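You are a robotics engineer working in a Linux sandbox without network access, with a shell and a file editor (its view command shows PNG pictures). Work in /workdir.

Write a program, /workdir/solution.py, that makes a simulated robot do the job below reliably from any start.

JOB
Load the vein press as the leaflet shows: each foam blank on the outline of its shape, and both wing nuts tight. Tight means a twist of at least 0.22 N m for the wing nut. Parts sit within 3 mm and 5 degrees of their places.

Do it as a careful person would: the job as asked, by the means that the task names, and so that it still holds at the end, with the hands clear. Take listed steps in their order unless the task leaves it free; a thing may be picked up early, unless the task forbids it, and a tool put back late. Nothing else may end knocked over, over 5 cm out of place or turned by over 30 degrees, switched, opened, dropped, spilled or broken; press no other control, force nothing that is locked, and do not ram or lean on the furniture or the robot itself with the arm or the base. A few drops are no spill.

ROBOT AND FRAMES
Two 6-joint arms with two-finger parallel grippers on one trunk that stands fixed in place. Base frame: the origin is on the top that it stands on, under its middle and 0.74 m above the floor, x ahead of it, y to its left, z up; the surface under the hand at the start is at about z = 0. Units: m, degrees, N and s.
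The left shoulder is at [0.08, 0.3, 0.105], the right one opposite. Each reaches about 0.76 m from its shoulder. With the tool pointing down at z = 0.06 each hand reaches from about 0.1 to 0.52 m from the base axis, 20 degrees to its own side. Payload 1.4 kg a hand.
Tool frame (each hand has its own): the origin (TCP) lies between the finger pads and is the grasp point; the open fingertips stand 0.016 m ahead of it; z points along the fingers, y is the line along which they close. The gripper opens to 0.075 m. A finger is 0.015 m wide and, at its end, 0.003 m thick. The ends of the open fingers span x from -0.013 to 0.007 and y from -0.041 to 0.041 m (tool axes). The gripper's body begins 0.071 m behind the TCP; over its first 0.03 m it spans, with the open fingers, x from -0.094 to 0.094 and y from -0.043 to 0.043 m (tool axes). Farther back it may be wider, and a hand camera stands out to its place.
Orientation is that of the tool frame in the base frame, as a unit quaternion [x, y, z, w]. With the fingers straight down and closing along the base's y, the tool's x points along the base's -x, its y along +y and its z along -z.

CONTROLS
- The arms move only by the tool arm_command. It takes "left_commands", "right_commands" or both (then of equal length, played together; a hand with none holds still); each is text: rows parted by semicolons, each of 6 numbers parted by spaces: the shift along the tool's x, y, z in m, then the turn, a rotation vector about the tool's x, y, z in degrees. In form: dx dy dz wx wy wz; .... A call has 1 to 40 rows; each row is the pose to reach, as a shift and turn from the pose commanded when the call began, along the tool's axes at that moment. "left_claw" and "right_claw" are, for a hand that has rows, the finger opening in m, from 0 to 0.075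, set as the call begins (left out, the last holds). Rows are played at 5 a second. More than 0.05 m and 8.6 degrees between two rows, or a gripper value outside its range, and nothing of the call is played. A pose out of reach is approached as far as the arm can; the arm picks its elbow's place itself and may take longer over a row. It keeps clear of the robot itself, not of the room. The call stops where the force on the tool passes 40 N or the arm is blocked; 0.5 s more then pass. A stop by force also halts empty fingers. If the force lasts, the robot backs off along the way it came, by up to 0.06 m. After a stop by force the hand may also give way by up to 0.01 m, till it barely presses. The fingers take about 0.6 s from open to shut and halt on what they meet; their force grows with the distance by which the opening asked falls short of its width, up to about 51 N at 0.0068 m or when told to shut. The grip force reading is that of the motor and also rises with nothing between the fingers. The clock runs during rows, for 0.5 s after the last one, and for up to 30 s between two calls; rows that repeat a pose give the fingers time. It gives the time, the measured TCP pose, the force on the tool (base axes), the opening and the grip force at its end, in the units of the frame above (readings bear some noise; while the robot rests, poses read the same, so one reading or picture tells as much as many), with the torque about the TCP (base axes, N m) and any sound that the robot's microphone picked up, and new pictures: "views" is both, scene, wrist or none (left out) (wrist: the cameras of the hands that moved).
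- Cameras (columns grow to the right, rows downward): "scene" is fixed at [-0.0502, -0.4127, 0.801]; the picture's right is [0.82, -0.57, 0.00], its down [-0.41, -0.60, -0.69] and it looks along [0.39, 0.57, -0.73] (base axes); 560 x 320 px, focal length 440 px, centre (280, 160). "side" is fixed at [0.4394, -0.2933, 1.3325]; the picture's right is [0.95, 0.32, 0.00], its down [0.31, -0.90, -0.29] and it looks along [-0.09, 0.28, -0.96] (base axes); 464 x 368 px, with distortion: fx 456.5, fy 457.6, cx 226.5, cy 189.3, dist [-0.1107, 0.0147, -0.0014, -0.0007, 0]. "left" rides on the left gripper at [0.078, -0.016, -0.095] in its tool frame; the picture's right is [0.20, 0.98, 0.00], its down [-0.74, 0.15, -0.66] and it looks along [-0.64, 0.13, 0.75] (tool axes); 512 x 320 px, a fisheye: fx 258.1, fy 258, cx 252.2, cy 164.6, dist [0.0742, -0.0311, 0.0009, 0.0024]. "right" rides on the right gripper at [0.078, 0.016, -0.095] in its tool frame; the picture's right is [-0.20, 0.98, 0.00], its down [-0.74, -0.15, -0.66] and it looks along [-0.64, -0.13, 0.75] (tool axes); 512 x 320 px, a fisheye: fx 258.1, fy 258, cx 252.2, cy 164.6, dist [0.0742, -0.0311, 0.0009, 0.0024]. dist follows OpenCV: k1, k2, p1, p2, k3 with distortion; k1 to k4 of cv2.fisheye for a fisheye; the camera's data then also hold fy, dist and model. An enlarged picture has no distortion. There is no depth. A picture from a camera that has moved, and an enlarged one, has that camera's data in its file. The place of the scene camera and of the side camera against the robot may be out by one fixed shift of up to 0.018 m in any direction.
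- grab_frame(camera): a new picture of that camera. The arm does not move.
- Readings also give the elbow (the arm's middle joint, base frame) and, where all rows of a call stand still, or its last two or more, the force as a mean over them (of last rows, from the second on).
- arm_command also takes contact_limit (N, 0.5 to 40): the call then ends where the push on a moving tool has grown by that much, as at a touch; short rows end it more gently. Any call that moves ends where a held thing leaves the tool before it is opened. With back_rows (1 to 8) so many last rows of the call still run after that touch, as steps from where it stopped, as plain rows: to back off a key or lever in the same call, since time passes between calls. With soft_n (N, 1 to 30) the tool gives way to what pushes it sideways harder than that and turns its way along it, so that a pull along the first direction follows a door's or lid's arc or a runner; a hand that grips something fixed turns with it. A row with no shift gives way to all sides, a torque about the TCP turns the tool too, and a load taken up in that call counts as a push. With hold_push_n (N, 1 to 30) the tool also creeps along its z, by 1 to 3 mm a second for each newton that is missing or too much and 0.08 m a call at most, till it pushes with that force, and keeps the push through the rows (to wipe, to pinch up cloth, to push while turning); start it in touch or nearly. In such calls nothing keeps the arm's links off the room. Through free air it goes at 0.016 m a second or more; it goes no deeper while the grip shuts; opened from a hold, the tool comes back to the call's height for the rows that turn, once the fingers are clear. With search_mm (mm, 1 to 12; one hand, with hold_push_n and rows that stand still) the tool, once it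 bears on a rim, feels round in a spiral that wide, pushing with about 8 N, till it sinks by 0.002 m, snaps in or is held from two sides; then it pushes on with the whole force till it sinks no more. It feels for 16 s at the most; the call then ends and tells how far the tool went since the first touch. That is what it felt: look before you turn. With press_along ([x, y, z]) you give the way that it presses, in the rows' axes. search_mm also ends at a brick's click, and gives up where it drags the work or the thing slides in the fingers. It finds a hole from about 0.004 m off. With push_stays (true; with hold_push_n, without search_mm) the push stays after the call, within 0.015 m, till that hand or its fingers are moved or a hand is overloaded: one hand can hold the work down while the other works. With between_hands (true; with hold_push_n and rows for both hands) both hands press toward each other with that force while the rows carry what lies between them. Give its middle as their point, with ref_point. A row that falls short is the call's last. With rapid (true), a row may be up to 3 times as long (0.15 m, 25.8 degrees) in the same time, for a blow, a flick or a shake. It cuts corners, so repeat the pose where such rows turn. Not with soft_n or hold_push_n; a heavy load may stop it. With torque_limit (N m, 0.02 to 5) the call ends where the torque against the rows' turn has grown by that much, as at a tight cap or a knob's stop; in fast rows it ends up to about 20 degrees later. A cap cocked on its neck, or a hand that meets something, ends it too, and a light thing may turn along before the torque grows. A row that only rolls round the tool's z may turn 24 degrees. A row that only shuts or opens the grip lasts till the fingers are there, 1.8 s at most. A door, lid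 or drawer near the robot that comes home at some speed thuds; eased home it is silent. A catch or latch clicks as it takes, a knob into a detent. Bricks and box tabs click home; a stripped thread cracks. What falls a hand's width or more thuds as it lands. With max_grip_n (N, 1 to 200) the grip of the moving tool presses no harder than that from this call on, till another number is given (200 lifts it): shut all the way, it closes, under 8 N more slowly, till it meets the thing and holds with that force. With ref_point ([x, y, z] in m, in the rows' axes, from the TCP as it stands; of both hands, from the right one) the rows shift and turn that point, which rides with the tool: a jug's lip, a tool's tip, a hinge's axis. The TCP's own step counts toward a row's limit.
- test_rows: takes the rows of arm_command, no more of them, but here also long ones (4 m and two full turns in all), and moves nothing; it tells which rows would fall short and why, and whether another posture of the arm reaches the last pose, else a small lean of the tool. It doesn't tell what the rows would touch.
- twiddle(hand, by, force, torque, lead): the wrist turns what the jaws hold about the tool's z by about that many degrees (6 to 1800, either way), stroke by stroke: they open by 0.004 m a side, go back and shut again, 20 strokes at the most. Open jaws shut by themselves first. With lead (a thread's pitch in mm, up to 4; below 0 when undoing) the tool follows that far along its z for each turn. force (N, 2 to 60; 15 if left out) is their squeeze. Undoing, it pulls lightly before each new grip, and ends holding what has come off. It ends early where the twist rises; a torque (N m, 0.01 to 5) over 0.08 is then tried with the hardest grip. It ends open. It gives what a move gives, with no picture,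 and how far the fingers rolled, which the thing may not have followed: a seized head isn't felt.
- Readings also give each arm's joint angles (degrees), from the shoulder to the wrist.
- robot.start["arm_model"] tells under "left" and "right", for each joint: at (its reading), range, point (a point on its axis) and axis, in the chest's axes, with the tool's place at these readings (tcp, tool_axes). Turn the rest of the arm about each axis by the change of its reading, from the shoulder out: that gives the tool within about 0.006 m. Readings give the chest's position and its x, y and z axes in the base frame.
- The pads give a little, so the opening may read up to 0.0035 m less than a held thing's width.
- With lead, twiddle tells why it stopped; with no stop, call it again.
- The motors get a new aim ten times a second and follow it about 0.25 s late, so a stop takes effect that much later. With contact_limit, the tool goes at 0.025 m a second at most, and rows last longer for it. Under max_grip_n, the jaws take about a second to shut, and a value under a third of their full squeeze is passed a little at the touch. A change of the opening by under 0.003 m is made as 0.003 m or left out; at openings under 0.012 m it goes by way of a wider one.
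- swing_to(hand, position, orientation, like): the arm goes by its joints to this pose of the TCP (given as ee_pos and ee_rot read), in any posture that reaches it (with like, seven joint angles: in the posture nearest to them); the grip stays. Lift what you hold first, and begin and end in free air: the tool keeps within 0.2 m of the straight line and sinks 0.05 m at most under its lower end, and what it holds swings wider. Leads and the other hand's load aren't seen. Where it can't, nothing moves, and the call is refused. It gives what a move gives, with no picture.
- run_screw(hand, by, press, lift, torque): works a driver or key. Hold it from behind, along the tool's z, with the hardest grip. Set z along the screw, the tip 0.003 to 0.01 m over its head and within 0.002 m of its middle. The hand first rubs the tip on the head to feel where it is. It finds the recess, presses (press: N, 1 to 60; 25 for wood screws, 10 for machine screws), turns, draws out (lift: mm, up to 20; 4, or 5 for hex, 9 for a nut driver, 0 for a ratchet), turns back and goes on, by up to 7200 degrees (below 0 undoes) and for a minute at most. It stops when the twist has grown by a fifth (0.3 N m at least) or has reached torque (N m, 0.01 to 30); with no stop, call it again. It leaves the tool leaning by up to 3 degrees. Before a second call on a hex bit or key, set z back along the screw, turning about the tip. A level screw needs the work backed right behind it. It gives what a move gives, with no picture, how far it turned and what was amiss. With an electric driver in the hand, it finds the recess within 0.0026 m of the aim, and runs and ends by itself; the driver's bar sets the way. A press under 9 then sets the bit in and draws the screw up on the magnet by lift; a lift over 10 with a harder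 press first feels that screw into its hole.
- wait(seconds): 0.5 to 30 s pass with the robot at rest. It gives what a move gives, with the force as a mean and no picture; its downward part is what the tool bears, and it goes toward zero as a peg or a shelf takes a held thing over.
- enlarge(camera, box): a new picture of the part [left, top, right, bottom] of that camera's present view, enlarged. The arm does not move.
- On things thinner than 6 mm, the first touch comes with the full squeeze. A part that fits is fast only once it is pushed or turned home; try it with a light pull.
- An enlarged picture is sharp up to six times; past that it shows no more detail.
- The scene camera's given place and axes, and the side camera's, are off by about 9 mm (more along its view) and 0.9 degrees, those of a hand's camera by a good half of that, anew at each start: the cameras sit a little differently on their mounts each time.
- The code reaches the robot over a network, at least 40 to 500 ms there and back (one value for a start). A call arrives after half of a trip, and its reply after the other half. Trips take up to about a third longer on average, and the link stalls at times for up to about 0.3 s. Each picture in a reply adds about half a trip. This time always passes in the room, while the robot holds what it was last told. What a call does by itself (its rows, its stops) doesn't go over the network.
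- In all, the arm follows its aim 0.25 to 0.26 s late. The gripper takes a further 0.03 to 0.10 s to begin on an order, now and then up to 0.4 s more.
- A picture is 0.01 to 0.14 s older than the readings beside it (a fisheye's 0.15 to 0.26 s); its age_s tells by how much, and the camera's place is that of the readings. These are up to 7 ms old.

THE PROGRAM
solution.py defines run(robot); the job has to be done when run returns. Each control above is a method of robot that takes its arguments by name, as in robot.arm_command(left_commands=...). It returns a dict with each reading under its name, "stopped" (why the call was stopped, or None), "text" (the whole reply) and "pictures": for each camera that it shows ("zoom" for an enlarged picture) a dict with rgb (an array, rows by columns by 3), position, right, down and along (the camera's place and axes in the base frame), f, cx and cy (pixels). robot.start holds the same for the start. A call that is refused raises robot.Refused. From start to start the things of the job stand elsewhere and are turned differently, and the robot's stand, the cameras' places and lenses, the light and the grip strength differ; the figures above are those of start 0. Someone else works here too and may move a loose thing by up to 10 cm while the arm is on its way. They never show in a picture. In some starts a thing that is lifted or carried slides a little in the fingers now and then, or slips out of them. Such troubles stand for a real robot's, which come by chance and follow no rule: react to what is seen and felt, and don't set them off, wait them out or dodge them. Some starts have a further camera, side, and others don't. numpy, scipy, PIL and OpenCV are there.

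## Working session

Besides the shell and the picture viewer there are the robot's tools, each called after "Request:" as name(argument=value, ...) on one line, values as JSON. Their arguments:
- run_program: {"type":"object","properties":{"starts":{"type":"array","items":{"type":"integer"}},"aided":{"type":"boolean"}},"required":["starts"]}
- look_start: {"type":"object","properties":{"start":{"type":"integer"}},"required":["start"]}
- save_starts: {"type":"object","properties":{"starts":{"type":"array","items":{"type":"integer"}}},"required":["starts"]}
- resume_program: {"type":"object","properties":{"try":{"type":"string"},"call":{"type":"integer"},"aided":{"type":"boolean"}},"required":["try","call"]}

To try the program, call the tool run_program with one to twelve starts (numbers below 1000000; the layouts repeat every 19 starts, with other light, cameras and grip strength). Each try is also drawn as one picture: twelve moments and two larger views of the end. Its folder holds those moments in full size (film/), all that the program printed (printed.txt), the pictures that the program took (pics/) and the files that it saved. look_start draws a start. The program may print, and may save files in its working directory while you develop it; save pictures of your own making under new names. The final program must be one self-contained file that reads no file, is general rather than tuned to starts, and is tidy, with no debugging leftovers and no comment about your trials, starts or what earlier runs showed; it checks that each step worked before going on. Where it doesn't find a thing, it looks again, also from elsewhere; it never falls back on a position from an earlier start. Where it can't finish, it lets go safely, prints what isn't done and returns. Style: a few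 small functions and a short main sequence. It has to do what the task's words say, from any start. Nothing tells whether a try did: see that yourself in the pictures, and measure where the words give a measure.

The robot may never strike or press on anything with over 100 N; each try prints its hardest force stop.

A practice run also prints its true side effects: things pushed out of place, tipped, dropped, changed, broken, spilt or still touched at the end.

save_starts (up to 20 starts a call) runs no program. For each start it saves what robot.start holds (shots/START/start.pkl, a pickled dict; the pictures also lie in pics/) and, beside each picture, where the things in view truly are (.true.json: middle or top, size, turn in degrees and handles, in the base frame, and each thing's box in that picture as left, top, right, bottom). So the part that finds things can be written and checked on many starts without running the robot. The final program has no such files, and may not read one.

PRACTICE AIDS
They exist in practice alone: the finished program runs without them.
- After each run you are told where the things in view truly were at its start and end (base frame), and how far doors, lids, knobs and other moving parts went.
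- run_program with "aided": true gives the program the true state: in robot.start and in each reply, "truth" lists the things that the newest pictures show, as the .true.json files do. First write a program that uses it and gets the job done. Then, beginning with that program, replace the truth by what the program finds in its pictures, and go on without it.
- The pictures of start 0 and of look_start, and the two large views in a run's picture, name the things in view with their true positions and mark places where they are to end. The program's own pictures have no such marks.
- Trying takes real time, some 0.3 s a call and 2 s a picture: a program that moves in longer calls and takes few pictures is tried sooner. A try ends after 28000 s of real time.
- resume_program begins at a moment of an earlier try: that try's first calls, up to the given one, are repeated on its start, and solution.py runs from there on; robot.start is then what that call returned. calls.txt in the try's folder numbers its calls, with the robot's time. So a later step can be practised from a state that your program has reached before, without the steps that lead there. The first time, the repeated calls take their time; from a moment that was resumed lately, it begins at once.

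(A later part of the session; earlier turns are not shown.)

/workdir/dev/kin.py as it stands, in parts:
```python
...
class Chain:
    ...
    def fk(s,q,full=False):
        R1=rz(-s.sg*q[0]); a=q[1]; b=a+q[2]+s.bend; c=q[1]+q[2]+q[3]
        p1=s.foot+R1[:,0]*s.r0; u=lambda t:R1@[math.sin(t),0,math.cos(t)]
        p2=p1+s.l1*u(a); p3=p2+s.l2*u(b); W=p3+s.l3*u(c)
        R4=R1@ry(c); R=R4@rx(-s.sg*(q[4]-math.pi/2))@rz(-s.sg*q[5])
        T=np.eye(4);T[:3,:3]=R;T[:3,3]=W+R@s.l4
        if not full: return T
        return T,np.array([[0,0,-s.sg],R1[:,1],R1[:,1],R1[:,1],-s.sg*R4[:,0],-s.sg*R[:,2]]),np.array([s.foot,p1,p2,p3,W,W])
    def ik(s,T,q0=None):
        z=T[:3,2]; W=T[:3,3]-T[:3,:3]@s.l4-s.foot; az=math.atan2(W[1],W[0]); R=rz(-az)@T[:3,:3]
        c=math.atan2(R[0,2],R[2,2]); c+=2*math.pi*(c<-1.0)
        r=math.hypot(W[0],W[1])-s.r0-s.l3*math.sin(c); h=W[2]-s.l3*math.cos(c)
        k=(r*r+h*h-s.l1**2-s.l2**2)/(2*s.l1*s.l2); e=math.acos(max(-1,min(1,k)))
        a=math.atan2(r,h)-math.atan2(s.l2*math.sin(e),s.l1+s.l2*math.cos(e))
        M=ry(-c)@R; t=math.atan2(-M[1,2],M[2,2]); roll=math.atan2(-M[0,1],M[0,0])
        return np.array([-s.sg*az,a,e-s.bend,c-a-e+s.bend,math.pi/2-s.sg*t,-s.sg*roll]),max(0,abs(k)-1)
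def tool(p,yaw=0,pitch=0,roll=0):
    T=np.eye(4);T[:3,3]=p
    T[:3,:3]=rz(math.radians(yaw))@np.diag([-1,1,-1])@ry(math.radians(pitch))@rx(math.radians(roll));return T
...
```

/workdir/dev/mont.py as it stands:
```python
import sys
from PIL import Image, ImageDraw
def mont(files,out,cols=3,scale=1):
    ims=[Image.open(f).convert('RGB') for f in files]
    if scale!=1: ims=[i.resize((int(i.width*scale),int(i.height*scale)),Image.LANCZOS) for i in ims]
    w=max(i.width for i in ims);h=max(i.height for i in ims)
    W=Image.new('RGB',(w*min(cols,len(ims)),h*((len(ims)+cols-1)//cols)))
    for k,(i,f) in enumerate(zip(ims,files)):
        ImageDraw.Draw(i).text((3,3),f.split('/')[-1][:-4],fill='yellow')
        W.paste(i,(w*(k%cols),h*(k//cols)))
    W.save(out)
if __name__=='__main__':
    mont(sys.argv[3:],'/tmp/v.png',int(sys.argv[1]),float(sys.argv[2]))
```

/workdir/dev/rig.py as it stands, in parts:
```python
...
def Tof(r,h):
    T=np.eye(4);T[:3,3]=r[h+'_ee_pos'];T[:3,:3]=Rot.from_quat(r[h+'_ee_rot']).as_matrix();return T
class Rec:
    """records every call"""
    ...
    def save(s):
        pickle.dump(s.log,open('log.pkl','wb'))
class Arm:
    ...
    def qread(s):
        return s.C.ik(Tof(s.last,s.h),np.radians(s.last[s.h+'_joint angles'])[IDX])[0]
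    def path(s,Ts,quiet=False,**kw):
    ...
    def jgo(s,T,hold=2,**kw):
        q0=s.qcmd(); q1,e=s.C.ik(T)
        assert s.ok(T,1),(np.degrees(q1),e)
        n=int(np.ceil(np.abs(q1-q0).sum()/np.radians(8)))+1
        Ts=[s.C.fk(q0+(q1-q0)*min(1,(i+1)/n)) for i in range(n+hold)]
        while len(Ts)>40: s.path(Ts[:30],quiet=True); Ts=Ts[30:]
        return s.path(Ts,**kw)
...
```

Request:
run_program(starts=[0], aided=true)

```text
start 0: the program ran to its end; ended at 92 s after 52 calls; force stops 0; side effects: none; picture: runs/006_start0/film.png
truly, at the start (base frame, m): press base middle [0.33, 0.1, 0.056], turned -90.0 degrees; teal mould middle [0.355, 0.315, 0.016], turned -90.0 degrees; foam leaf blank middle [0.363, -0.071, 0.019], turned -90.0 degrees; cream mould middle [0.45, 0.315, 0.016], turned -90.0 degrees; foam petal blank middle [0.275, -0.07, 0.019], turned -90.0 degrees; blue mould middle [0.216, 0.399, 0.016], turned 117.0 degrees; clamp bar middle [0.455, 0.1, 0.016], turned -90.0 degrees; thick washer middle [0.418, -0.064, 0.014], turned -152.0 degrees; thick washer middle [0.43, -0.016, 0.014], turned -139.0 degrees; wing nut middle [0.351, -0.188, 0.018], turned 83.0 degrees; wing nut middle [0.192, 0.04, 0.008], turned 115.0 degrees; red plug middle [0.376, -0.409, 0.007], turned -90.0 degrees; red plug middle [0.376, -0.481, 0.007], turned -90.0 degrees; press work board middle [0.35, 0.1, 0.009], turned -90.0 degrees; red lead middle [0.267, -0.445, 0.003]; vein press leaflet middle [0.605, 0.137, 0.133], turned -90.0 degrees
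truly, at the end (base frame, m): press base middle [0.33, 0.1, 0.056], turned -90.0 degrees; teal mould middle [0.355, 0.315, 0.016], turned -90.0 degrees; foam leaf blank middle [0.363, -0.071, 0.019], turned -90.0 degrees; cream mould middle [0.45, 0.315, 0.016], turned -90.0 degrees; foam petal blank middle [0.275, -0.07, 0.019], turned -90.0 degrees; blue mould middle [0.216, 0.399, 0.016], turned 117.0 degrees; clamp bar middle [0.455, 0.1, 0.016], turned -90.0 degrees; thick washer middle [0.418, -0.064, 0.014], turned -152.0 degrees; thick washer middle [0.43, -0.016, 0.014], turned -139.0 degrees; wing nut middle [0.351, -0.188, 0.018], turned 83.0 degrees; wing nut middle [0.192, 0.04, 0.008], turned 115.0 degrees; red plug middle [0.376, -0.409, 0.007], turned -90.0 degrees; red lead middle [0.267, -0.445, 0.003]; red plug middle [0.376, -0.481, 0.007], turned -90.0 degrees; press work board middle [0.35, 0.1, 0.009], turned -90.0 degrees; vein press leaflet middle [0.605, 0.137, 0.133], turned -90.0 degrees
left t 4.2 err [-0.2 -0.4 -0.5] [-0.43  0.94 -0.38] None [23.7, -7.4, 0.0, 105.0, 73.9, 93.2, 23.1] [2.2, -0.3, 2.1] 0.075 []
left t 7.8 err [1.2 2.1 0.4] [ 0.11 -1.15 -0.23] None [37.7, 18.6, 0.0, 80.3, 80.3, 90.7, 37.6] [-1.8, 2.9, -1.5] 0.075 []
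right t 11.4 err [0.4 1.9 2.1] [0.45 0.48 0.15] None [0.2, -16.5, 0.0, 111.6, 75.4, 89.6, 0.1] [2.2, -0.4, 1.6] 0.075 []
look 51.070390497671866 [ 0.25 -0.08  0.24] [ 55.73 -36.76 123.93  36.64  88.22 -64.31]
right t 17.5 err [ 0.44 -0.95 -1.14] [-0.13  0.93 -0.29] None [55.2, -36.4, 0.0, 123.6, 37.3, 87.7, -63.9] [0.9, 0.3, 0.8] 0.075 []
left t 19.9 err [0.6 1.8 0.6] [ 0.27 -0.83  0.82] None [38.7, 19.7, 0.0, 78.8, 81.0, 90.7, 29.5] [-2.5, 2.3, -1.7] 0.0201 []
left t 24.4 err [ 1.6  0.4 -2.9] [0.84 0.25 0.83] None [48.4, 18.6, 0.0, 81.3, 80.9, 90.3, -50.8] [1.6, -1.6, 0.7] 0.075 []
left t 31.5 err [-0.5  0.8 -3.2] [ 0.67  0.27 -0.87] None [35.6, 7.4, 0.0, 95.0, 78.1, 90.3, 114.8] [0.9, -1.8, -0.2] 0.075 []
left t 37.1 err [-0.  -0.2 -2. ] [0.46 0.57 0.11] None [10.2, 4.1, 0.0, 98.6, 78.0, 90.4, 10.3] [3.1, -0.2, 1.0] 0.075 []
left t 40.3 err [-4.9  0.2  2.1] [0.57 0.46 0.11] None [-2.0, 27.0, 0.0, 81.0, 72.5, 90.6, -1.9] [-3.4, -0.7, -1.4] 0.075 []
left t 42.3 err [-4.   0.6 -1.6] [0.32 0.71 0.26] None [-2.1, 26.9, 0.0, 81.0, 62.9, 90.0, -1.9] [-0.3, 0.3, -0.2] 0.075 []
left t 46.9 err [4.1 2.7 1. ] [ 0.56 -0.21  0.16] None [-16.3, -14.4, 0.0, 110.3, 74.2, 87.7, -16.0] [1.4, -0.3, 1.5] 0.075 []
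right t 53.3 err [-0.9  0.4 -1. ] [0.51 0.13 0.74] None [25.9, -12.2, 0.0, 109.1, 73.9, 93.8, 25.0] [-1.8, -0.7, -0.4] 0.075 []
right t 57.3 err [-0.1 -3.1  2. ] [-0.46 -0.69  0.34] None [33.8, 31.7, 0.0, 71.3, 76.7, 90.8, 33.4] [-3.5, -3.0, -0.7] 0.075 []
right t 66.2 err [-0.8  0.6 -1.3] [-0.83  0.74  0.35] None [70.9, -6.0, 0.0, 137.8, 24.1, 140.1, 58.8] [0.6, 2.0, 0.9] 0.075 []
right t 74.8 err [ 0.  -0.1  0.9] [-0.34 -0.92 -0.  ] None [16.8, 25.6, 0.0, 88.8, 64.9, 90.6, 16.8] [-2.7, -1.4, -1.3] 0.075 []
right t 81.6 err [ 0.  -0.3 -1.6] [-0.31  1.06  0.74] None [31.8, -19.9, 0.0, 147.6, 12.9, 111.1, 23.3] [1.9, 0.3, 0.9] 0.075 []
right t 89.4 err [ 0.9 -0.4  1.4] [-0.08 -1.05 -0.32] None [31.1, 15.4, 0.0, 101.6, 62.2, 90.6, -58.6] [-1.9, -0.5, 0.4] 0.075 []
right t 92.0 err [-0.2 -0.4 -1.2] [-0.97  0.65 -0.32] None [21.8, 11.3, 0.0, 107.5, 62.0, 90.7, -67.9] [3.7, 1.4, -0.1] 0.075 []
```

```bash
cd /workdir/dev; python3 mont.py 4 0.8 $(ls ../runs/006_start0/pics/*zoom.png)
```

```text
(no output)
```

View /tmp/v.png

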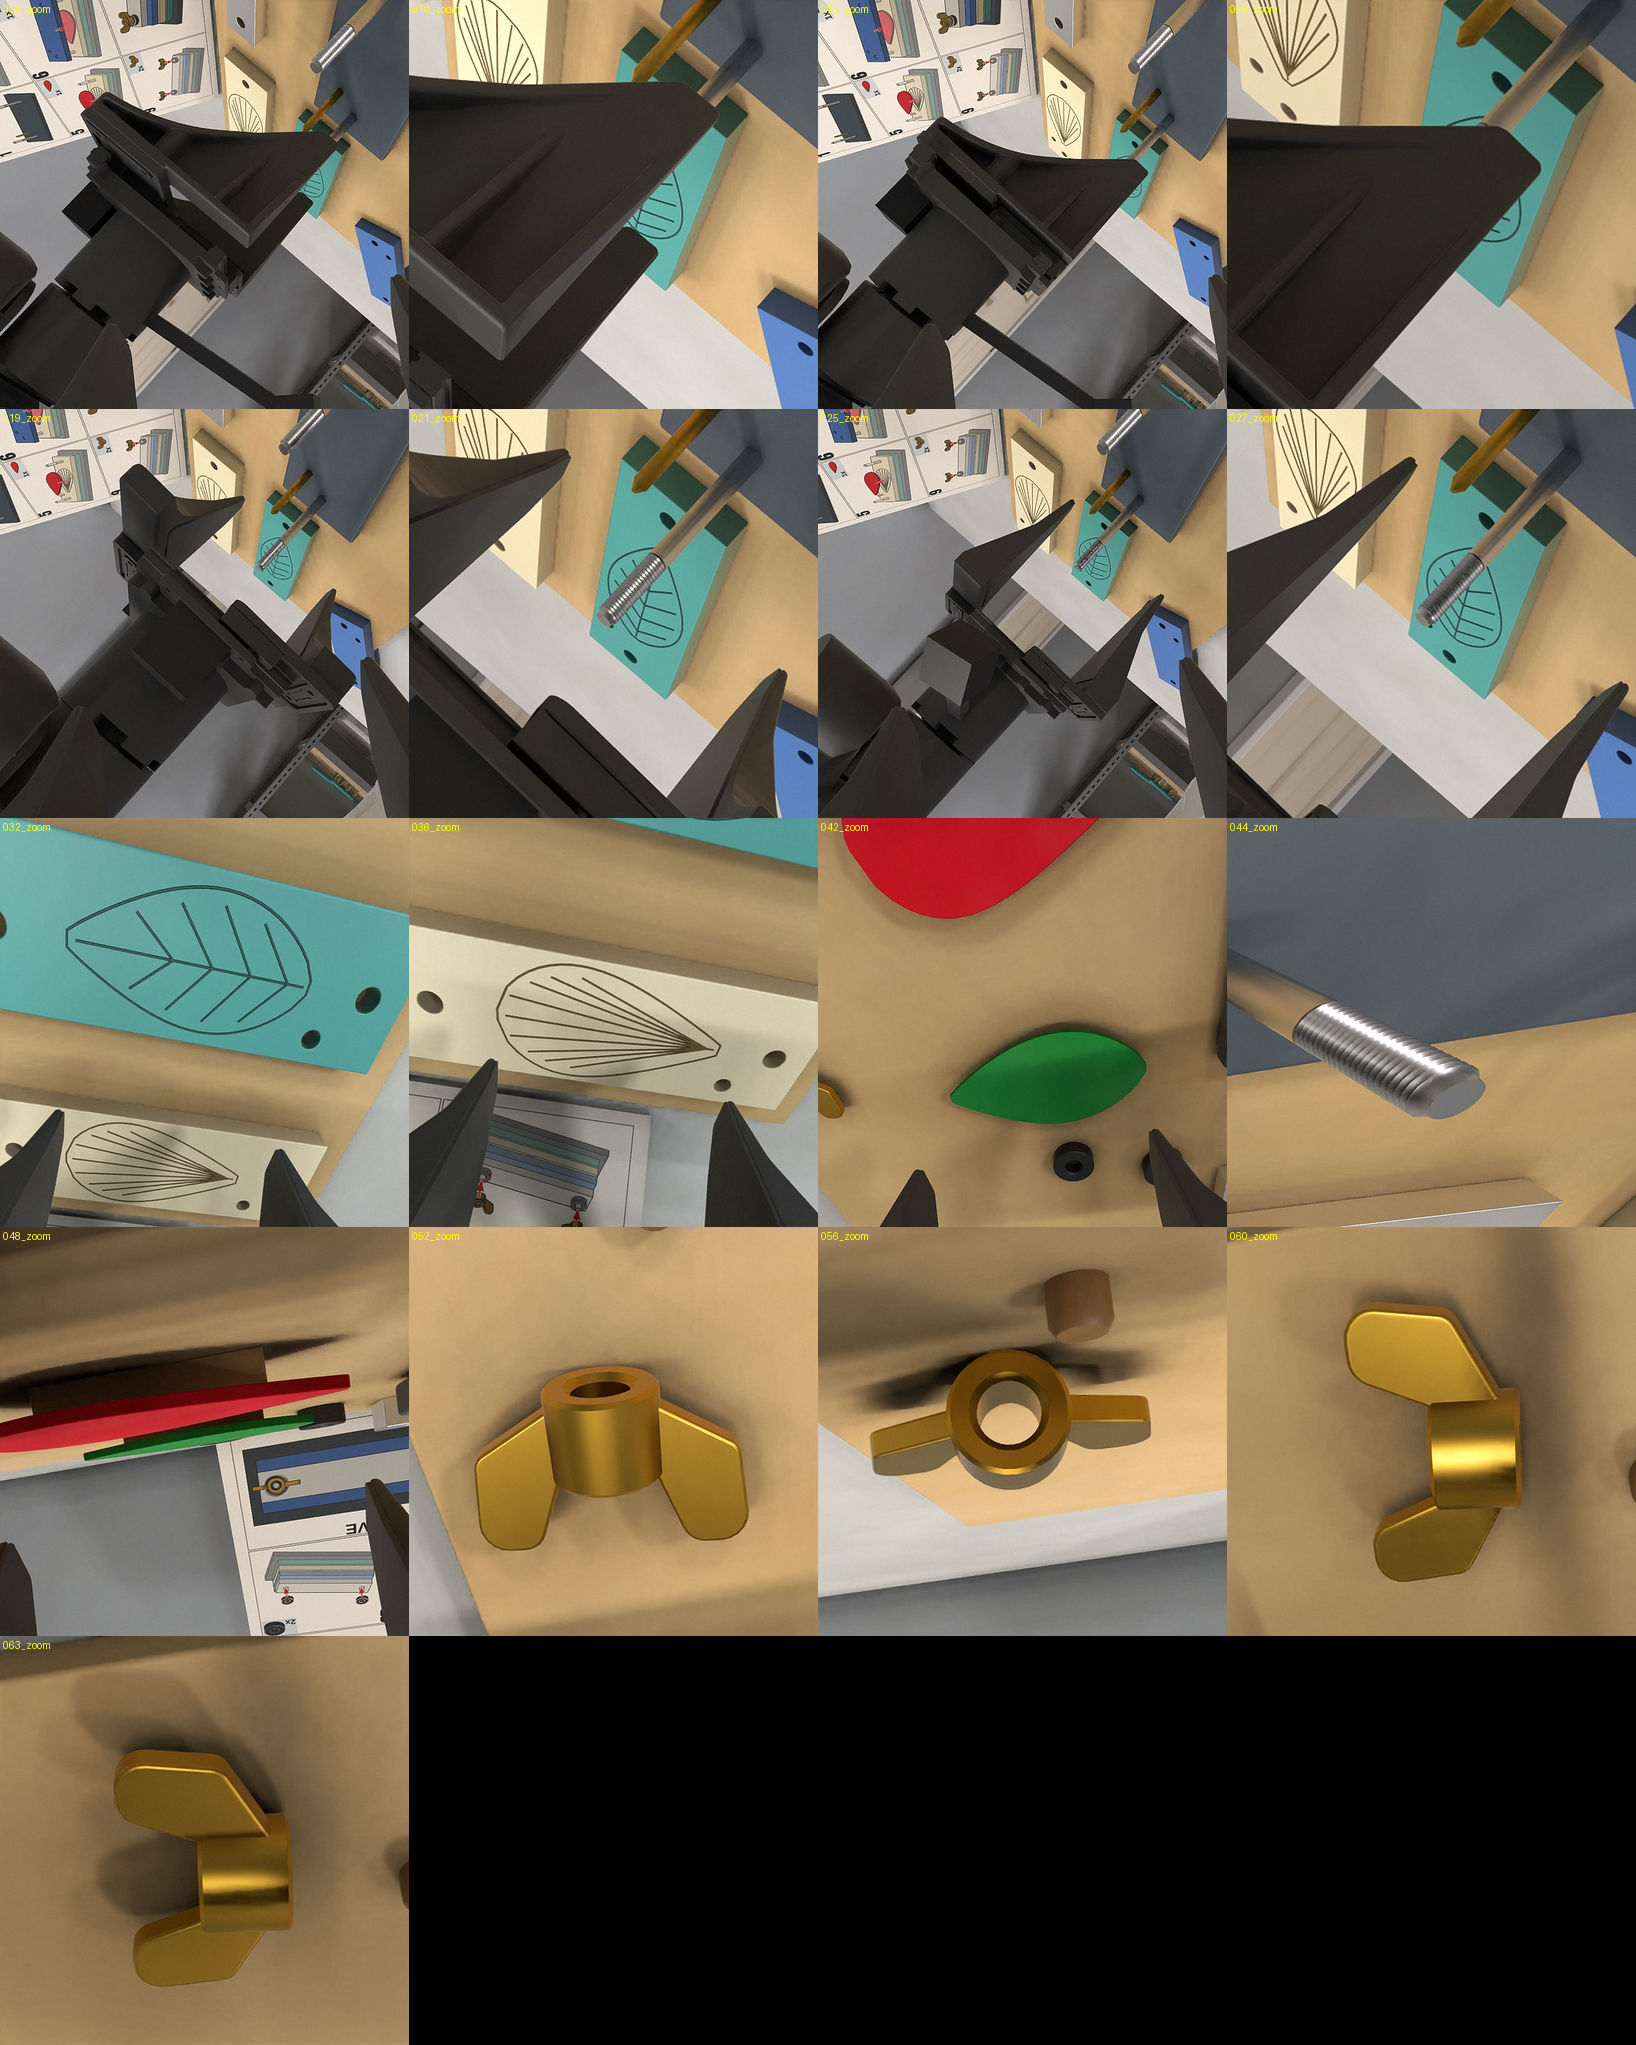

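```bash
cd /workdir
cat > solution.py <<'E'
import sys; sys.path.insert(0,'/workdir/dev')
from rig import *
def run(robot):
    R=Rec(robot)
    L,Rr=Arm(R,'left'),Arm(R,'right')
    rng=np.random.default_rng(0)
    try:
        L.jgo(tool([0.3,0.4,0.12],0,-10))
        for name,amps in (('none',[0]),('alt1.6',1.6*np.linspace(1,0,14)*(-1)**np.arange(14)),('alt3',3*np.linspace(1,0,14)*(-1)**np.arange(14)),('slow1.4',1.4*np.linspace(1,0,20)*(-1)**(np.arange(20)//2))):
            E=[];X=[]
            for k in range(8):
                T=tool([0.3+rng.uniform(-.03,.03),0.4+rng.uniform(-.03,.03),0.11+rng.uniform(-.02,.02)],rng.uniform(-60,60),-10)
                L.jgo(T,hold=0,quiet=True); q=L.C.ik(T)[0]
                L.path([L.C.fk(q+np.radians(a)*np.array([.5,1,-1,1,1,1])) for a in amps],quiet=True)
                E.append(np.degrees(L.qread()-q)); X.append((Tof(L.last,'left')-T)[:3,3]*1e3)
            print(name,'mean',np.mean(E,0),'std',np.std(E,0),'mm',np.mean(X,0),np.std(X,0))
        L.jgo(tool([0.25,0.52,0.05],0,0))
        T=L.T.copy();T[2,3]=-0.005
        r=L.path([T],contact_limit=4,claw=0.0); print(r['text'])
        for k in range(2):
            r=R.arm_command(left_commands='0 0 0 0 0 0;0 0 0 0 0 0'); print(r['left_ee_pos'],r['left_ft_force'])
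        r=R.arm_command(left_commands='0 0 -0.03 0 0 0;0 0 -0.03 0 0 0'); print(r['left_ee_pos'],r['left_ft_force'])
        T=tool([0.25,0.52,0.08],0,0)
        r=R.swing_to(hand='left',position=list(T[:3,3]),orientation=list(Rot.from_matrix(T[:3,:3]).as_quat())); print(r['text'])
        print(R.test_rows(left_commands='0 0 -0.3 0 0 0'))
        r=R.arm_command(left_commands='0 0 0 0 0 0;0 0 0 0 0 0'); print(r['left_ee_pos'],r['left_ft_force'])
    finally: R.save()
E
```

```text
(no output)
```

Request:
run_program(starts=[0], aided=true)

```text
start 0: the program crashed; ended at 90 s after 39 calls; force stops 0; side effects: none; picture: runs/007_start0/film.png
truly, at the start (base frame, m): press base middle [0.33, 0.1, 0.056], turned -90.0 degrees; teal mould middle [0.355, 0.315, 0.016], turned -90.0 degrees; foam leaf blank middle [0.363, -0.071, 0.019], turned -90.0 degrees; cream mould middle [0.45, 0.315, 0.016], turned -90.0 degrees; foam petal blank middle [0.275, -0.07, 0.019], turned -90.0 degrees; blue mould middle [0.216, 0.399, 0.016], turned 117.0 degrees; clamp bar middle [0.455, 0.1, 0.016], turned -90.0 degrees; thick washer middle [0.418, -0.064, 0.014], turned -152.0 degrees; thick washer middle [0.43, -0.016, 0.014], turned -139.0 degrees; wing nut middle [0.351, -0.188, 0.018], turned 83.0 degrees; wing nut middle [0.192, 0.04, 0.008], turned 115.0 degrees; red plug middle [0.376, -0.409, 0.007], turned -90.0 degrees; red plug middle [0.376, -0.481, 0.007], turned -90.0 degrees; press work board middle [0.35, 0.1, 0.009], turned -90.0 degrees; red lead middle [0.267, -0.445, 0.003]; vein press leaflet middle [0.605, 0.137, 0.133], turned -90.0 degrees
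truly, at the end (base frame, m): press base middle [0.33, 0.1, 0.056], turned -90.0 degrees; teal mould middle [0.355, 0.315, 0.016], turned -90.0 degrees; foam leaf blank middle [0.363, -0.071, 0.019], turned -90.0 degrees; cream mould middle [0.45, 0.315, 0.016], turned -90.0 degrees; foam petal blank middle [0.275, -0.07, 0.019], turned -90.0 degrees; blue mould middle [0.216, 0.399, 0.016], turned 117.0 degrees; clamp bar middle [0.455, 0.1, 0.016], turned -90.0 degrees; thick washer middle [0.418, -0.064, 0.014], turned -152.0 degrees; thick washer middle [0.43, -0.016, 0.014], turned -139.0 degrees; wing nut middle [0.351, -0.188, 0.018], turned 83.0 degrees; wing nut middle [0.192, 0.04, 0.008], turned 115.0 degrees; red plug middle [0.376, -0.409, 0.007], turned -90.0 degrees; red plug middle [0.376, -0.481, 0.007], turned -90.0 degrees; red lead middle [0.267, -0.445, 0.003]; white plug middle [0.376, -0.558, 0.007], turned -90.0 degrees; press work board middle [0.35, 0.1, 0.009], turned -90.0 degrees
left t 4.2 err [-0.4 -0.2 -1.2] [-0.03  0.94  0.34] None [-21.2, -1.6, 0.0, 106.7, 66.4, 86.8, -20.6] [2.4, 0.5, 1.7] 0.075 []
none mean [-0.08 -0.11 -0.   -0.03 -0.19 -0.19] std [0.15 0.49 0.46 0.56 0.56 0.39] mm [0.13 0.02 0.62] [2.1  2.52 1.92]
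alt1.6 mean [-0.02  0.03  0.24 -0.14 -0.05 -0.03] std [0.11 0.13 0.14 0.08 0.07 0.13] mm [-0.42 -0.21 -1.18] [0.63 0.29 0.2 ]
Traceback (most recent call last):
  File "solution.py", line 14, in run
    L.path([L.C.fk(q+np.radians(a)*np.array([.5,1,-1,1,1,1])) for a in amps],quiet=True)
    ~~~~~~^^^^^^^^^^^^^^^^^^^^^^^^^^^^^^^^^^^^^^^^^^^^^^^^^^^^^^^^^^^^^^^^^^^^^^^^^^^^^^
  File "/workdir/dev/rig.py", line 45, in path
    r=s.robot.arm_command(**{s.h+'_commands':txt},**kw)
  File "/workdir/dev/rig.py", line 13, in f
    o=getattr(s.r,n)(**kw); s.log.append((n,kw,o)); return o
Refused: row 2 steps farther than a row can; nothing moved
```

```bash
cd /workdir; grep -v "^right\|^chest" runs/007_start0/printed.txt | cut -c1-400
```

```text
left t 4.2 err [-0.4 -0.2 -1.2] [-0.03  0.94  0.34] None [-21.2, -1.6, 0.0, 106.7, 66.4, 86.8, -20.6] [2.4, 0.5, 1.7] 0.075 []
none mean [-0.08 -0.11 -0.   -0.03 -0.19 -0.19] std [0.15 0.49 0.46 0.56 0.56 0.39] mm [0.13 0.02 0.62] [2.1  2.52 1.92]
alt1.6 mean [-0.02  0.03  0.24 -0.14 -0.05 -0.03] std [0.11 0.13 0.14 0.08 0.07 0.13] mm [-0.42 -0.21 -1.18] [0.63 0.29 0.2 ]
Traceback (most recent call last):
  File "solution.py", line 14, in run
    L.path([L.C.fk(q+np.radians(a)*np.array([.5,1,-1,1,1,1])) for a in amps],quiet=True)
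    ~~~~~~^^^^^^^^^^^^^^^^^^^^^^^^^^^^^^^^^^^^^^^^^^^^^^^^^^^^^^^^^^^^^^^^^^^^^^^^^^^^^^
  File "/workdir/dev/rig.py", line 45, in path
    r=s.robot.arm_command(**{s.h+'_commands':txt},**kw)
  File "/workdir/dev/rig.py", line 13, in f
    o=getattr(s.r,n)(**kw); s.log.append((n,kw,o)); return o
Refused: row 2 steps farther than a row can; nothing moved
```

```bash
cd /workdir; python3 - <<'E'
s=open('solution.py').read()
a=s.index("for name,amps in"); b=s.index("\n",a)
s=s[:a]+"for name,amps in (('alt1.6x8',np.r_[1.6*np.linspace(1,.2,8)*(-1)**np.arange(8),0]),('alt1.1x10',np.r_[1.1*np.linspace(1,.3,10)*(-1)**np.arange(10),0]),('alt1.6x20',np.r_[1.6*np.linspace(1,.2,20)*(-1)**np.arange(20),0]),('slow1.2',np.r_[1.2*np.linspace(1,.2,20)*(-1)**(np.arange(20)//2),0])):"+s[b:]
s=s.replace("L.jgo(tool([0.3,0.4,0.12],0,-10))","L.jgo(tool([0.3,0.4,0.12],0,-10)); T=L.T; R.swing_to(hand='left',position=list(T[:3,3]),orientation=list(Rot.from_matrix(T[:3,:3]).as_quat()))")
s=s.replace("""        L.jgo(tool([0.25,0.52,0.05],0,0))
""","""        for amp in (1.6,1.1):
          X=[];E=[]
          for k in range(10):
            T=L.T.copy(); T[:3,3]+=rng.normal(size=3)*0.001; q=L.C.ik(T)[0]
            L.path([L.C.fk(q+np.radians(a)*np.array([.5,1,-1,1,1,1])) for a in np.r_[amp*np.linspace(1,.3,10)*(-1)**np.arange(10),0]],quiet=True)
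            E.append(np.degrees(L.qread()-q)); X.append((Tof(L.last,'left')-T)[:3,3]*1e3)
          print('small',amp,'mean',np.mean(E,0),'std',np.std(E,0),'mm',np.mean(X,0),np.std(X,0))
        L.jgo(tool([0.25,0.52,0.05],0,0))
""")
open('solution.py','w').write(s)
E
```

```text
(no output)
```

Request:
run_program(starts=[9], aided=true)

```text
start 9: the program crashed; ended at 281 s after 88 calls; force stops 0; side effects: none; picture: runs/008_start9/film.png
truly, at the start (base frame, m): press base middle [0.33, 0.1, 0.056], turned -90.0 degrees; teal mould middle [0.355, 0.315, 0.016], turned -90.0 degrees; foam leaf blank middle [0.363, -0.071, 0.019], turned -90.0 degrees; cream mould middle [0.45, 0.315, 0.016], turned -90.0 degrees; foam petal blank middle [0.275, -0.07, 0.019], turned -90.0 degrees; blue mould middle [0.191, 0.184, 0.015], turned -65.0 degrees; clamp bar middle [0.455, 0.1, 0.016], turned -90.0 degrees; thick washer middle [0.402, 0.054, 0.014], turned 15.0 degrees; thick washer middle [0.477, -0.088, 0.014], turned 1.0 degrees; wing nut middle [0.189, -0.176, 0.008], turned 15.0 degrees; wing nut middle [0.435, -0.178, 0.018], turned 145.0 degrees; red plug middle [0.376, -0.409, 0.007], turned -90.0 degrees; red plug middle [0.376, -0.481, 0.007], turned -90.0 degrees; press work board middle [0.35, 0.1, 0.009], turned -90.0 degrees; red lead middle [0.267, -0.445, 0.003]; vein press leaflet middle [0.611, 0.101, 0.133], turned -88.0 degrees
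truly, at the end (base frame, m): press base middle [0.33, 0.1, 0.056], turned -90.0 degrees; teal mould middle [0.355, 0.315, 0.016], turned -90.0 degrees; foam leaf blank middle [0.363, -0.071, 0.019], turned -90.0 degrees; cream mould middle [0.45, 0.315, 0.016], turned -90.0 degrees; foam petal blank middle [0.275, -0.07, 0.019], turned -90.0 degrees; blue mould middle [0.191, 0.184, 0.015], turned -65.0 degrees; clamp bar middle [0.455, 0.1, 0.016], turned -90.0 degrees; thick washer middle [0.402, 0.054, 0.014], turned 15.0 degrees; thick washer middle [0.477, -0.088, 0.014], turned 1.0 degrees; wing nut middle [0.189, -0.176, 0.008], turned 15.0 degrees; wing nut middle [0.435, -0.178, 0.018], turned 145.0 degrees; red plug middle [0.376, -0.409, 0.007], turned -90.0 degrees; red plug middle [0.376, -0.481, 0.007], turned -90.0 degrees; red lead middle [0.267, -0.445, 0.003]; white plug middle [0.376, -0.558, 0.007], turned -90.0 degrees; press work board middle [0.35, 0.1, 0.009], turned -90.0 degrees
left t 4.3 err [-0.3 -1.  -0.3] [0.1  1.05 0.12] None [-21.0, -1.7, 0.0, 106.5, 66.7, 86.9, -20.6] [3.1, 0.7, 0.9] 0.075 []
alt1.6x8 mean [ 0.01  0.03  0.17 -0.02 -0.02  0.  ] std [0.11 0.09 0.12 0.13 0.1  0.15] mm [-0.59 -0.3  -0.86] [0.34 0.42 0.33]
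alt1.1x10 mean [ 0.03  0.05  0.13 -0.11  0.03  0.02] std [0.13 0.06 0.08 0.13 0.08 0.13] mm [-0.05 -0.07 -0.75] [0.57 0.52 0.31]
alt1.6x20 mean [-0.01 -0.03  0.28 -0.15 -0.03 -0.08] std [0.05 0.07 0.09 0.06 0.05 0.11] mm [-0.52 -0.25 -1.08] [0.37 0.29 0.23]
slow1.2 mean [-0.03  0.08  0.2  -0.07 -0.04 -0.05] std [0.07 0.06 0.08 0.14 0.12 0.13] mm [-0.5  -0.15 -1.21] [0.49 0.26 0.37]
small 1.6 mean [ 0.05  0.07  0.19 -0.1   0.06 -0.06] std [0.08 0.11 0.13 0.1  0.08 0.13] mm [-0.28 -0.1  -1.08] [0.36 0.34 0.22]
small 1.1 mean [-0.07 -0.    0.21 -0.1  -0.05 -0.09] std [0.07 0.13 0.1  0.11 0.1  0.1 ] mm [-0.48  0.02 -0.91] [0.27 0.29 0.28]
left t 280.6 err [-3.  -5.5  0.1] [-0.8   0.11 -0.69] None [-43.0, 12.2, 0.0, 108.3, 60.1, 89.5, -43.7] [-1.9, -1.0, -0.6] 0.075 []
Traceback (most recent call last):
  File "solution.py", line 26, in run
    r=L.path([T],contact_limit=4,claw=0.0); print(r['text'])
  File "/workdir/dev/rig.py", line 45, in path
    r=s.robot.arm_command(**{s.h+'_commands':txt},**kw)
  File "/workdir/dev/rig.py", line 13, in f
    o=getattr(s.r,n)(**kw); s.log.append((n,kw,o)); return o
Refused: row 1 steps farther than a row can; nothing moved
```

```bash
cd /workdir; cat > solution.py <<'E'
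import sys; sys.path.insert(0,'/workdir/dev')
from rig import *
def run(robot):
    R=Rec(robot)
    L,Rr=Arm(R,'left'),Arm(R,'right')
    def dith(T): 
        q=L.C.ik(T)[0]; return L.path([L.C.fk(q+np.radians(a)*np.array([.5,1,-1,1,1,1])) for a in np.r_[1.4*np.linspace(1,.3,10)*(-1)**np.arange(10),0]])
    def short(r): print('\n'.join(l for l in r['text'].split('\n') if not l.startswith(('right','chest','left_elbow'))))
    try:
        L.jgo(tool([0.25,0.52,0.12],0,0))
        L.jgo(tool([0.25,0.52,0.04],0,0),claw=0)
        T=L.T.copy();T[2,3]=-0.005
        r=L.path([T],contact_limit=4); short(r)
        r=R.arm_command(left_commands='0 0 0 0 0 0;0 0 0 0 0 0'); print(r['left_ee_pos'],r['left_ft_force'])
        L.T=Tof(r,'left'); L.last=r
        T=L.T.copy(); T[2,3]+=0.03; L.jgo(T); dith(T)
        T=tool([0.25,0.52,0.05],0,0)
        r=R.swing_to(hand='left',position=list(T[:3,3]),orientation=list(Rot.from_matrix(T[:3,:3]).as_quat())); short(r); L.T=T
        dith(T)
        print(R.test_rows(left_commands='0 0 -0.3 0 0 0'))
        for z in (0.03,0.02,0.015,0.01,0.005,0.0,-0.005,-0.01):
            dith(tool([0.25,0.52,z],0,0))
        L.jgo(tool([0.25,0.52,0.05],0,0)); dith(L.T)
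    finally: R.save()
E
```

```text
(no output)
```

Request:
run_program(starts=[0], aided=true)

```text
start 0: the program ran to its end; ended at 45 s after 19 calls; force stops 0; side effects: none; picture: runs/009_start0/film.png
truly, at the start (base frame, m): press base middle [0.33, 0.1, 0.056], turned -90.0 degrees; teal mould middle [0.355, 0.315, 0.016], turned -90.0 degrees; foam leaf blank middle [0.363, -0.071, 0.019], turned -90.0 degrees; cream mould middle [0.45, 0.315, 0.016], turned -90.0 degrees; foam petal blank middle [0.275, -0.07, 0.019], turned -90.0 degrees; blue mould middle [0.216, 0.399, 0.016], turned 117.0 degrees; clamp bar middle [0.455, 0.1, 0.016], turned -90.0 degrees; thick washer middle [0.418, -0.064, 0.014], turned -152.0 degrees; thick washer middle [0.43, -0.016, 0.014], turned -139.0 degrees; wing nut middle [0.351, -0.188, 0.018], turned 83.0 degrees; wing nut middle [0.192, 0.04, 0.008], turned 115.0 degrees; red plug middle [0.376, -0.409, 0.007], turned -90.0 degrees; red plug middle [0.376, -0.481, 0.007], turned -90.0 degrees; press work board middle [0.35, 0.1, 0.009], turned -90.0 degrees; red lead middle [0.267, -0.445, 0.003]; vein press leaflet middle [0.605, 0.137, 0.133], turned -90.0 degrees
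truly, at the end (base frame, m): press base middle [0.33, 0.1, 0.056], turned -90.0 degrees; teal mould middle [0.355, 0.315, 0.016], turned -90.0 degrees; foam leaf blank middle [0.363, -0.071, 0.019], turned -90.0 degrees; cream mould middle [0.45, 0.315, 0.016], turned -90.0 degrees; foam petal blank middle [0.275, -0.07, 0.019], turned -90.0 degrees; blue mould middle [0.216, 0.399, 0.016], turned 117.0 degrees; clamp bar middle [0.455, 0.1, 0.016], turned -90.0 degrees; thick washer middle [0.418, -0.064, 0.014], turned -152.0 degrees; thick washer middle [0.43, -0.016, 0.014], turned -139.0 degrees; wing nut middle [0.351, -0.188, 0.018], turned 83.0 degrees; wing nut middle [0.192, 0.04, 0.008], turned 115.0 degrees; red plug middle [0.376, -0.409, 0.007], turned -90.0 degrees; red plug middle [0.376, -0.481, 0.007], turned -90.0 degrees; red lead middle [0.267, -0.445, 0.003]; white plug middle [0.376, -0.558, 0.007], turned -90.0 degrees; press work board middle [0.35, 0.1, 0.009], turned -90.0 degrees
.0, 'tilt': 0, 'foot_top_z': [0.009, 0.018]}, {'name': 'thick washer', 'centre': [0.43, -0.016, 0.014], 'size': [0.022, 0.022, 0.009], 'yaw': -139.0, 'tilt': 0, 'foot_top_z': [0.009, 0.018]}, {'name': 'wing nut', 'centre': [0.351, -0.188, 0.018], 'size': [0.043, 0.017, 0.024], 'yaw': 83.0, 'tilt': 90, 'foot_top_z': [0.009, 0.026]}, {'name': 'wing nut', 'centre': [0.192, 0.04, 0.008], 'size': [0.043, 0.017, 0.024], 'yaw': 115.0, 'tilt': 90, 'foot_top_z': [-0.006, 0.023]}, {'name': 'red plug', 'centre': [0.376, -0.409, 0.007], 'size': [0.014, 0.014, 0.048], 'yaw': -90.0, 'tilt': 90, 'foot_top_z': [0.0, 0.014]}, {'name': 'red plug', 'centre': [0.376, -0.481, 0.007], 'size': [0.014, 0.014, 0.048], 'yaw': -90.0, 'tilt': 90, 'foot_top_z': [0.0, 0.014]}, {'name': 'red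 lead', 'centre': [0.267, -0.445, 0.003], 'corners': [[0.218, -0.4, 0.002], [0.222, -0.492, 0.002], [0.354, -0.481, 0.007], [0.354, -0.409, 0.007]], 'top_z': 0.007}, {'name': 'white plug', 'centre': [0.376, -0.558, 0.007], 'size': [0.014, 0.014, 0.048], 'yaw': -90.0, 'tilt': 90, 'foot_top_z': [-0.001, 0.015]}, {'name': 'press work board', 'centre': [0.35, 0.1, 0.009], 'size': [0.64, 0.3, 0.017], 'yaw': -90.0, 'tilt': 0, 'foot_top_z': [0.0, 0.017]}], 'pictures': {}}
left t 20.8 err [-0.6 -0.   0.3] [0.11 0.11 0.11] None [-43.2, 14.4, 0.0, 110.4, 55.3, 90.1, -43.2] [-0.1, -0.6, -0.5] 0.0 []
left t 23.6 err [-0.  -0.2 -0.9] [-0.23  0.11 -0.23] None [-43.2, 15.4, 0.0, 111.8, 53.0, 89.9, -43.5] [0.7, 1.4, -0.6] 0.0 []
left t 26.4 err [-1.  -0.2  2.7] [ 0.23  0.34 -0.11] None [-43.2, 15.3, 0.0, 112.3, 52.5, 90.3, -43.2] [-0.1, 0.1, 1.3] 0.0 []
left t 29.2 err [-0.9 -0.2  7.4] [0.46 0.23 0.  ] None [-43.1, 15.2, 0.0, 112.5, 52.2, 90.5, -43.1] [0.4, 0.3, 4.8] 0.0 []
left t 32.0 err [-1.6  0.4 12. ] [0.57 0.34 0.23] None [-43.2, 15.1, 0.0, 112.6, 52.0, 90.6, -43.0] [-1.0, -2.2, 8.5] 0.0 []
left t 34.9 err [-1.5  0.2 16.7] [1.03 0.11 0.11] None [-43.0, 14.8, 0.0, 113.1, 51.5, 90.8, -43.0] [0.2, -1.3, 10.2] 0.0 []
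left t 37.7 err [-1.6  0.4 21.5] [0.92 0.34 0.  ] None [-43.0, 15.1, 0.0, 112.9, 51.7, 90.9, -42.9] [0.9, -1.8, 14.5] 0.0 []
left t 40.5 err [-1.8  0.3 26.3] [1.03 0.34 0.  ] None [-42.9, 14.9, 0.0, 113.2, 51.4, 91.0, -42.9] [-1.1, -2.7, 16.6] 0.0 []
left t 42.5 err [-2.  -0.  -5.3] [-0.    1.38  0.11] None [-43.0, 14.0, 0.0, 107.6, 59.4, 90.9, -42.9] [0.1, -0.2, -2.5] 0.0 []
left t 45.3 err [-0.  -0.5 -1.4] [-0.23  0.23 -0.23] None [-43.2, 13.2, 0.0, 107.4, 59.7, 90.0, -43.4] [0.5, -0.5, 0.1] 0.0 []
```

```bash
cd /workdir; head -32 runs/009_start0/printed.txt | cut -c1-300
```

```text
left t 4.4 err [-0.  -0.6 -2.6] [-0.57  0.92  0.  ] None [-43.0, 11.6, 0.0, 93.7, 75.8, 90.2, -43.0] [2.4, 1.7, 1.6] 0.075 []
left t 6.6 err [-0.2  0.6  5.2] [ 0.57 -0.34  0.  ] None [-43.2, 12.9, 0.0, 108.6, 57.9, 90.2, -43.2] [0.4, 0.7, 1.1] 0.0 []
left t 8.7 err [-0.8  0.4 22.7] [ 0.46 -0.11  0.  ] stopped in row 1 (left hand): the force on the tool changed by as much as was asked; the commanded pose now lies on the row's line, as far along as the tool got [-43.3, 15.0, 0.0, 112.5, 52.1, 90.2, -43.3] [-1.2, -0.6, -0.4] 0.0 []
t: 8.7
left_ee_pos: [0.2492, 0.5204, 0.0177]
left_ee_rot: [0.0, 1.0, 0.004, 0.001]
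left_ft_force: [-1.2, -0.6, -0.4]
left_ft_torque: [0.06, -0.02, 0.0]
left_grip_width: 0.0
left_grasp_force: 36.2
left_joint angles: [-43.3, 15.0, 0.0, 112.5, 52.1, 90.2, -43.3]
left joints allow a turn about the tool's z of: [70.0, -170.0]
stopped in row 1 (left hand): the force on the tool changed by as much as was asked; the commanded pose now lies on the row's line, as far along as the tool got
[0.2497, 0.5202, 0.0177] [-0.8, -0.7, 0.4]
left t 11.4 err [-2.1 -1.3 -7. ] [-1.03  1.03  0.23] None [-43.3, 14.1, 0.0, 108.3, 58.6, 90.2, -43.2] [0.0, 0.2, -0.5] 0.0 []
left t 14.2 err [ 0.  -0.3 -2.1] [-0.8   0.23  0.23] None [-43.3, 13.5, 0.0, 107.8, 59.0, 89.9, -43.2] [-0.1, 0.5, -1.2] 0.0 []
t: 15.0
left_ee_pos: [0.2497, 0.5191, 0.0459]
left_ee_rot: [0.0, 1.0, -0.003, -0.003]
left_ft_force: [1.6, 2.2, -1.0]
left_ft_torque: [-0.01, -0.05, -0.02]
left_grip_width: 0.0
left_grasp_force: 35.6
left_joint angles: [-43.2, 13.5, 0.0, 107.8, 59.2, 89.9, -43.2]
left t 17.8 err [-0.8 -0.3 -1.1] [-0.23  0.23  0.11] None [-43.3, 13.3, 0.0, 107.3, 59.7, 90.0, -43.2] [0.1, 0.8, -0.5] 0.0 []
{'stopped': None, 'text': 'left hand would fall short: row 1 (row 1: joint 4 at its end (1 is at the shoulder); short by 0.176 m and 0.0 degrees; no clear posture reaches the last pose from here)', 'left hand would fall short': 'row 1 (row 1: joint 4 at its end (1 is at the shoulder); short by 0.176
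left t 20.8 err [-0.6 -0.   0.3] [0.11 0.11 0.11] None [-43.2, 14.4, 0.0, 110.4, 55.3, 90.1, -43.2] [-0.1, -0.6, -0.5] 0.0 []
left t 23.6 err [-0.  -0.2 -0.9] [-0.23  0.11 -0.23] None [-43.2, 15.4, 0.0, 111.8, 53.0, 89.9, -43.5] [0.7, 1.4, -0.6] 0.0 []
left t 26.4 err [-1.  -0.2  2.7] [ 0.23  0.34 -0.11] None [-43.2, 15.3, 0.0, 112.3, 52.5, 90.3, -43.2] [-0.1, 0.1, 1.3] 0.0 []
left t 29.2 err [-0.9 -0.2  7.4] [0.46 0.23 0.  ] None [-43.1, 15.2, 0.0, 112.5, 52.2, 90.5, -43.1] [0.4, 0.3, 4.8] 0.0 []
left t 32.0 err [-1.6  0.4 12. ] [0.57 0.34 0.23] None [-43.2, 15.1, 0.0, 112.6, 52.0, 90.6, -43.0] [-1.0, -2.2, 8.5] 0.0 []
left t 34.9 err [-1.5  0.2 16.7] [1.03 0.11 0.11] None [-43.0, 14.8, 0.0, 113.1, 51.5, 90.8, -43.0] [0.2, -1.3, 10.2] 0.0 []
```

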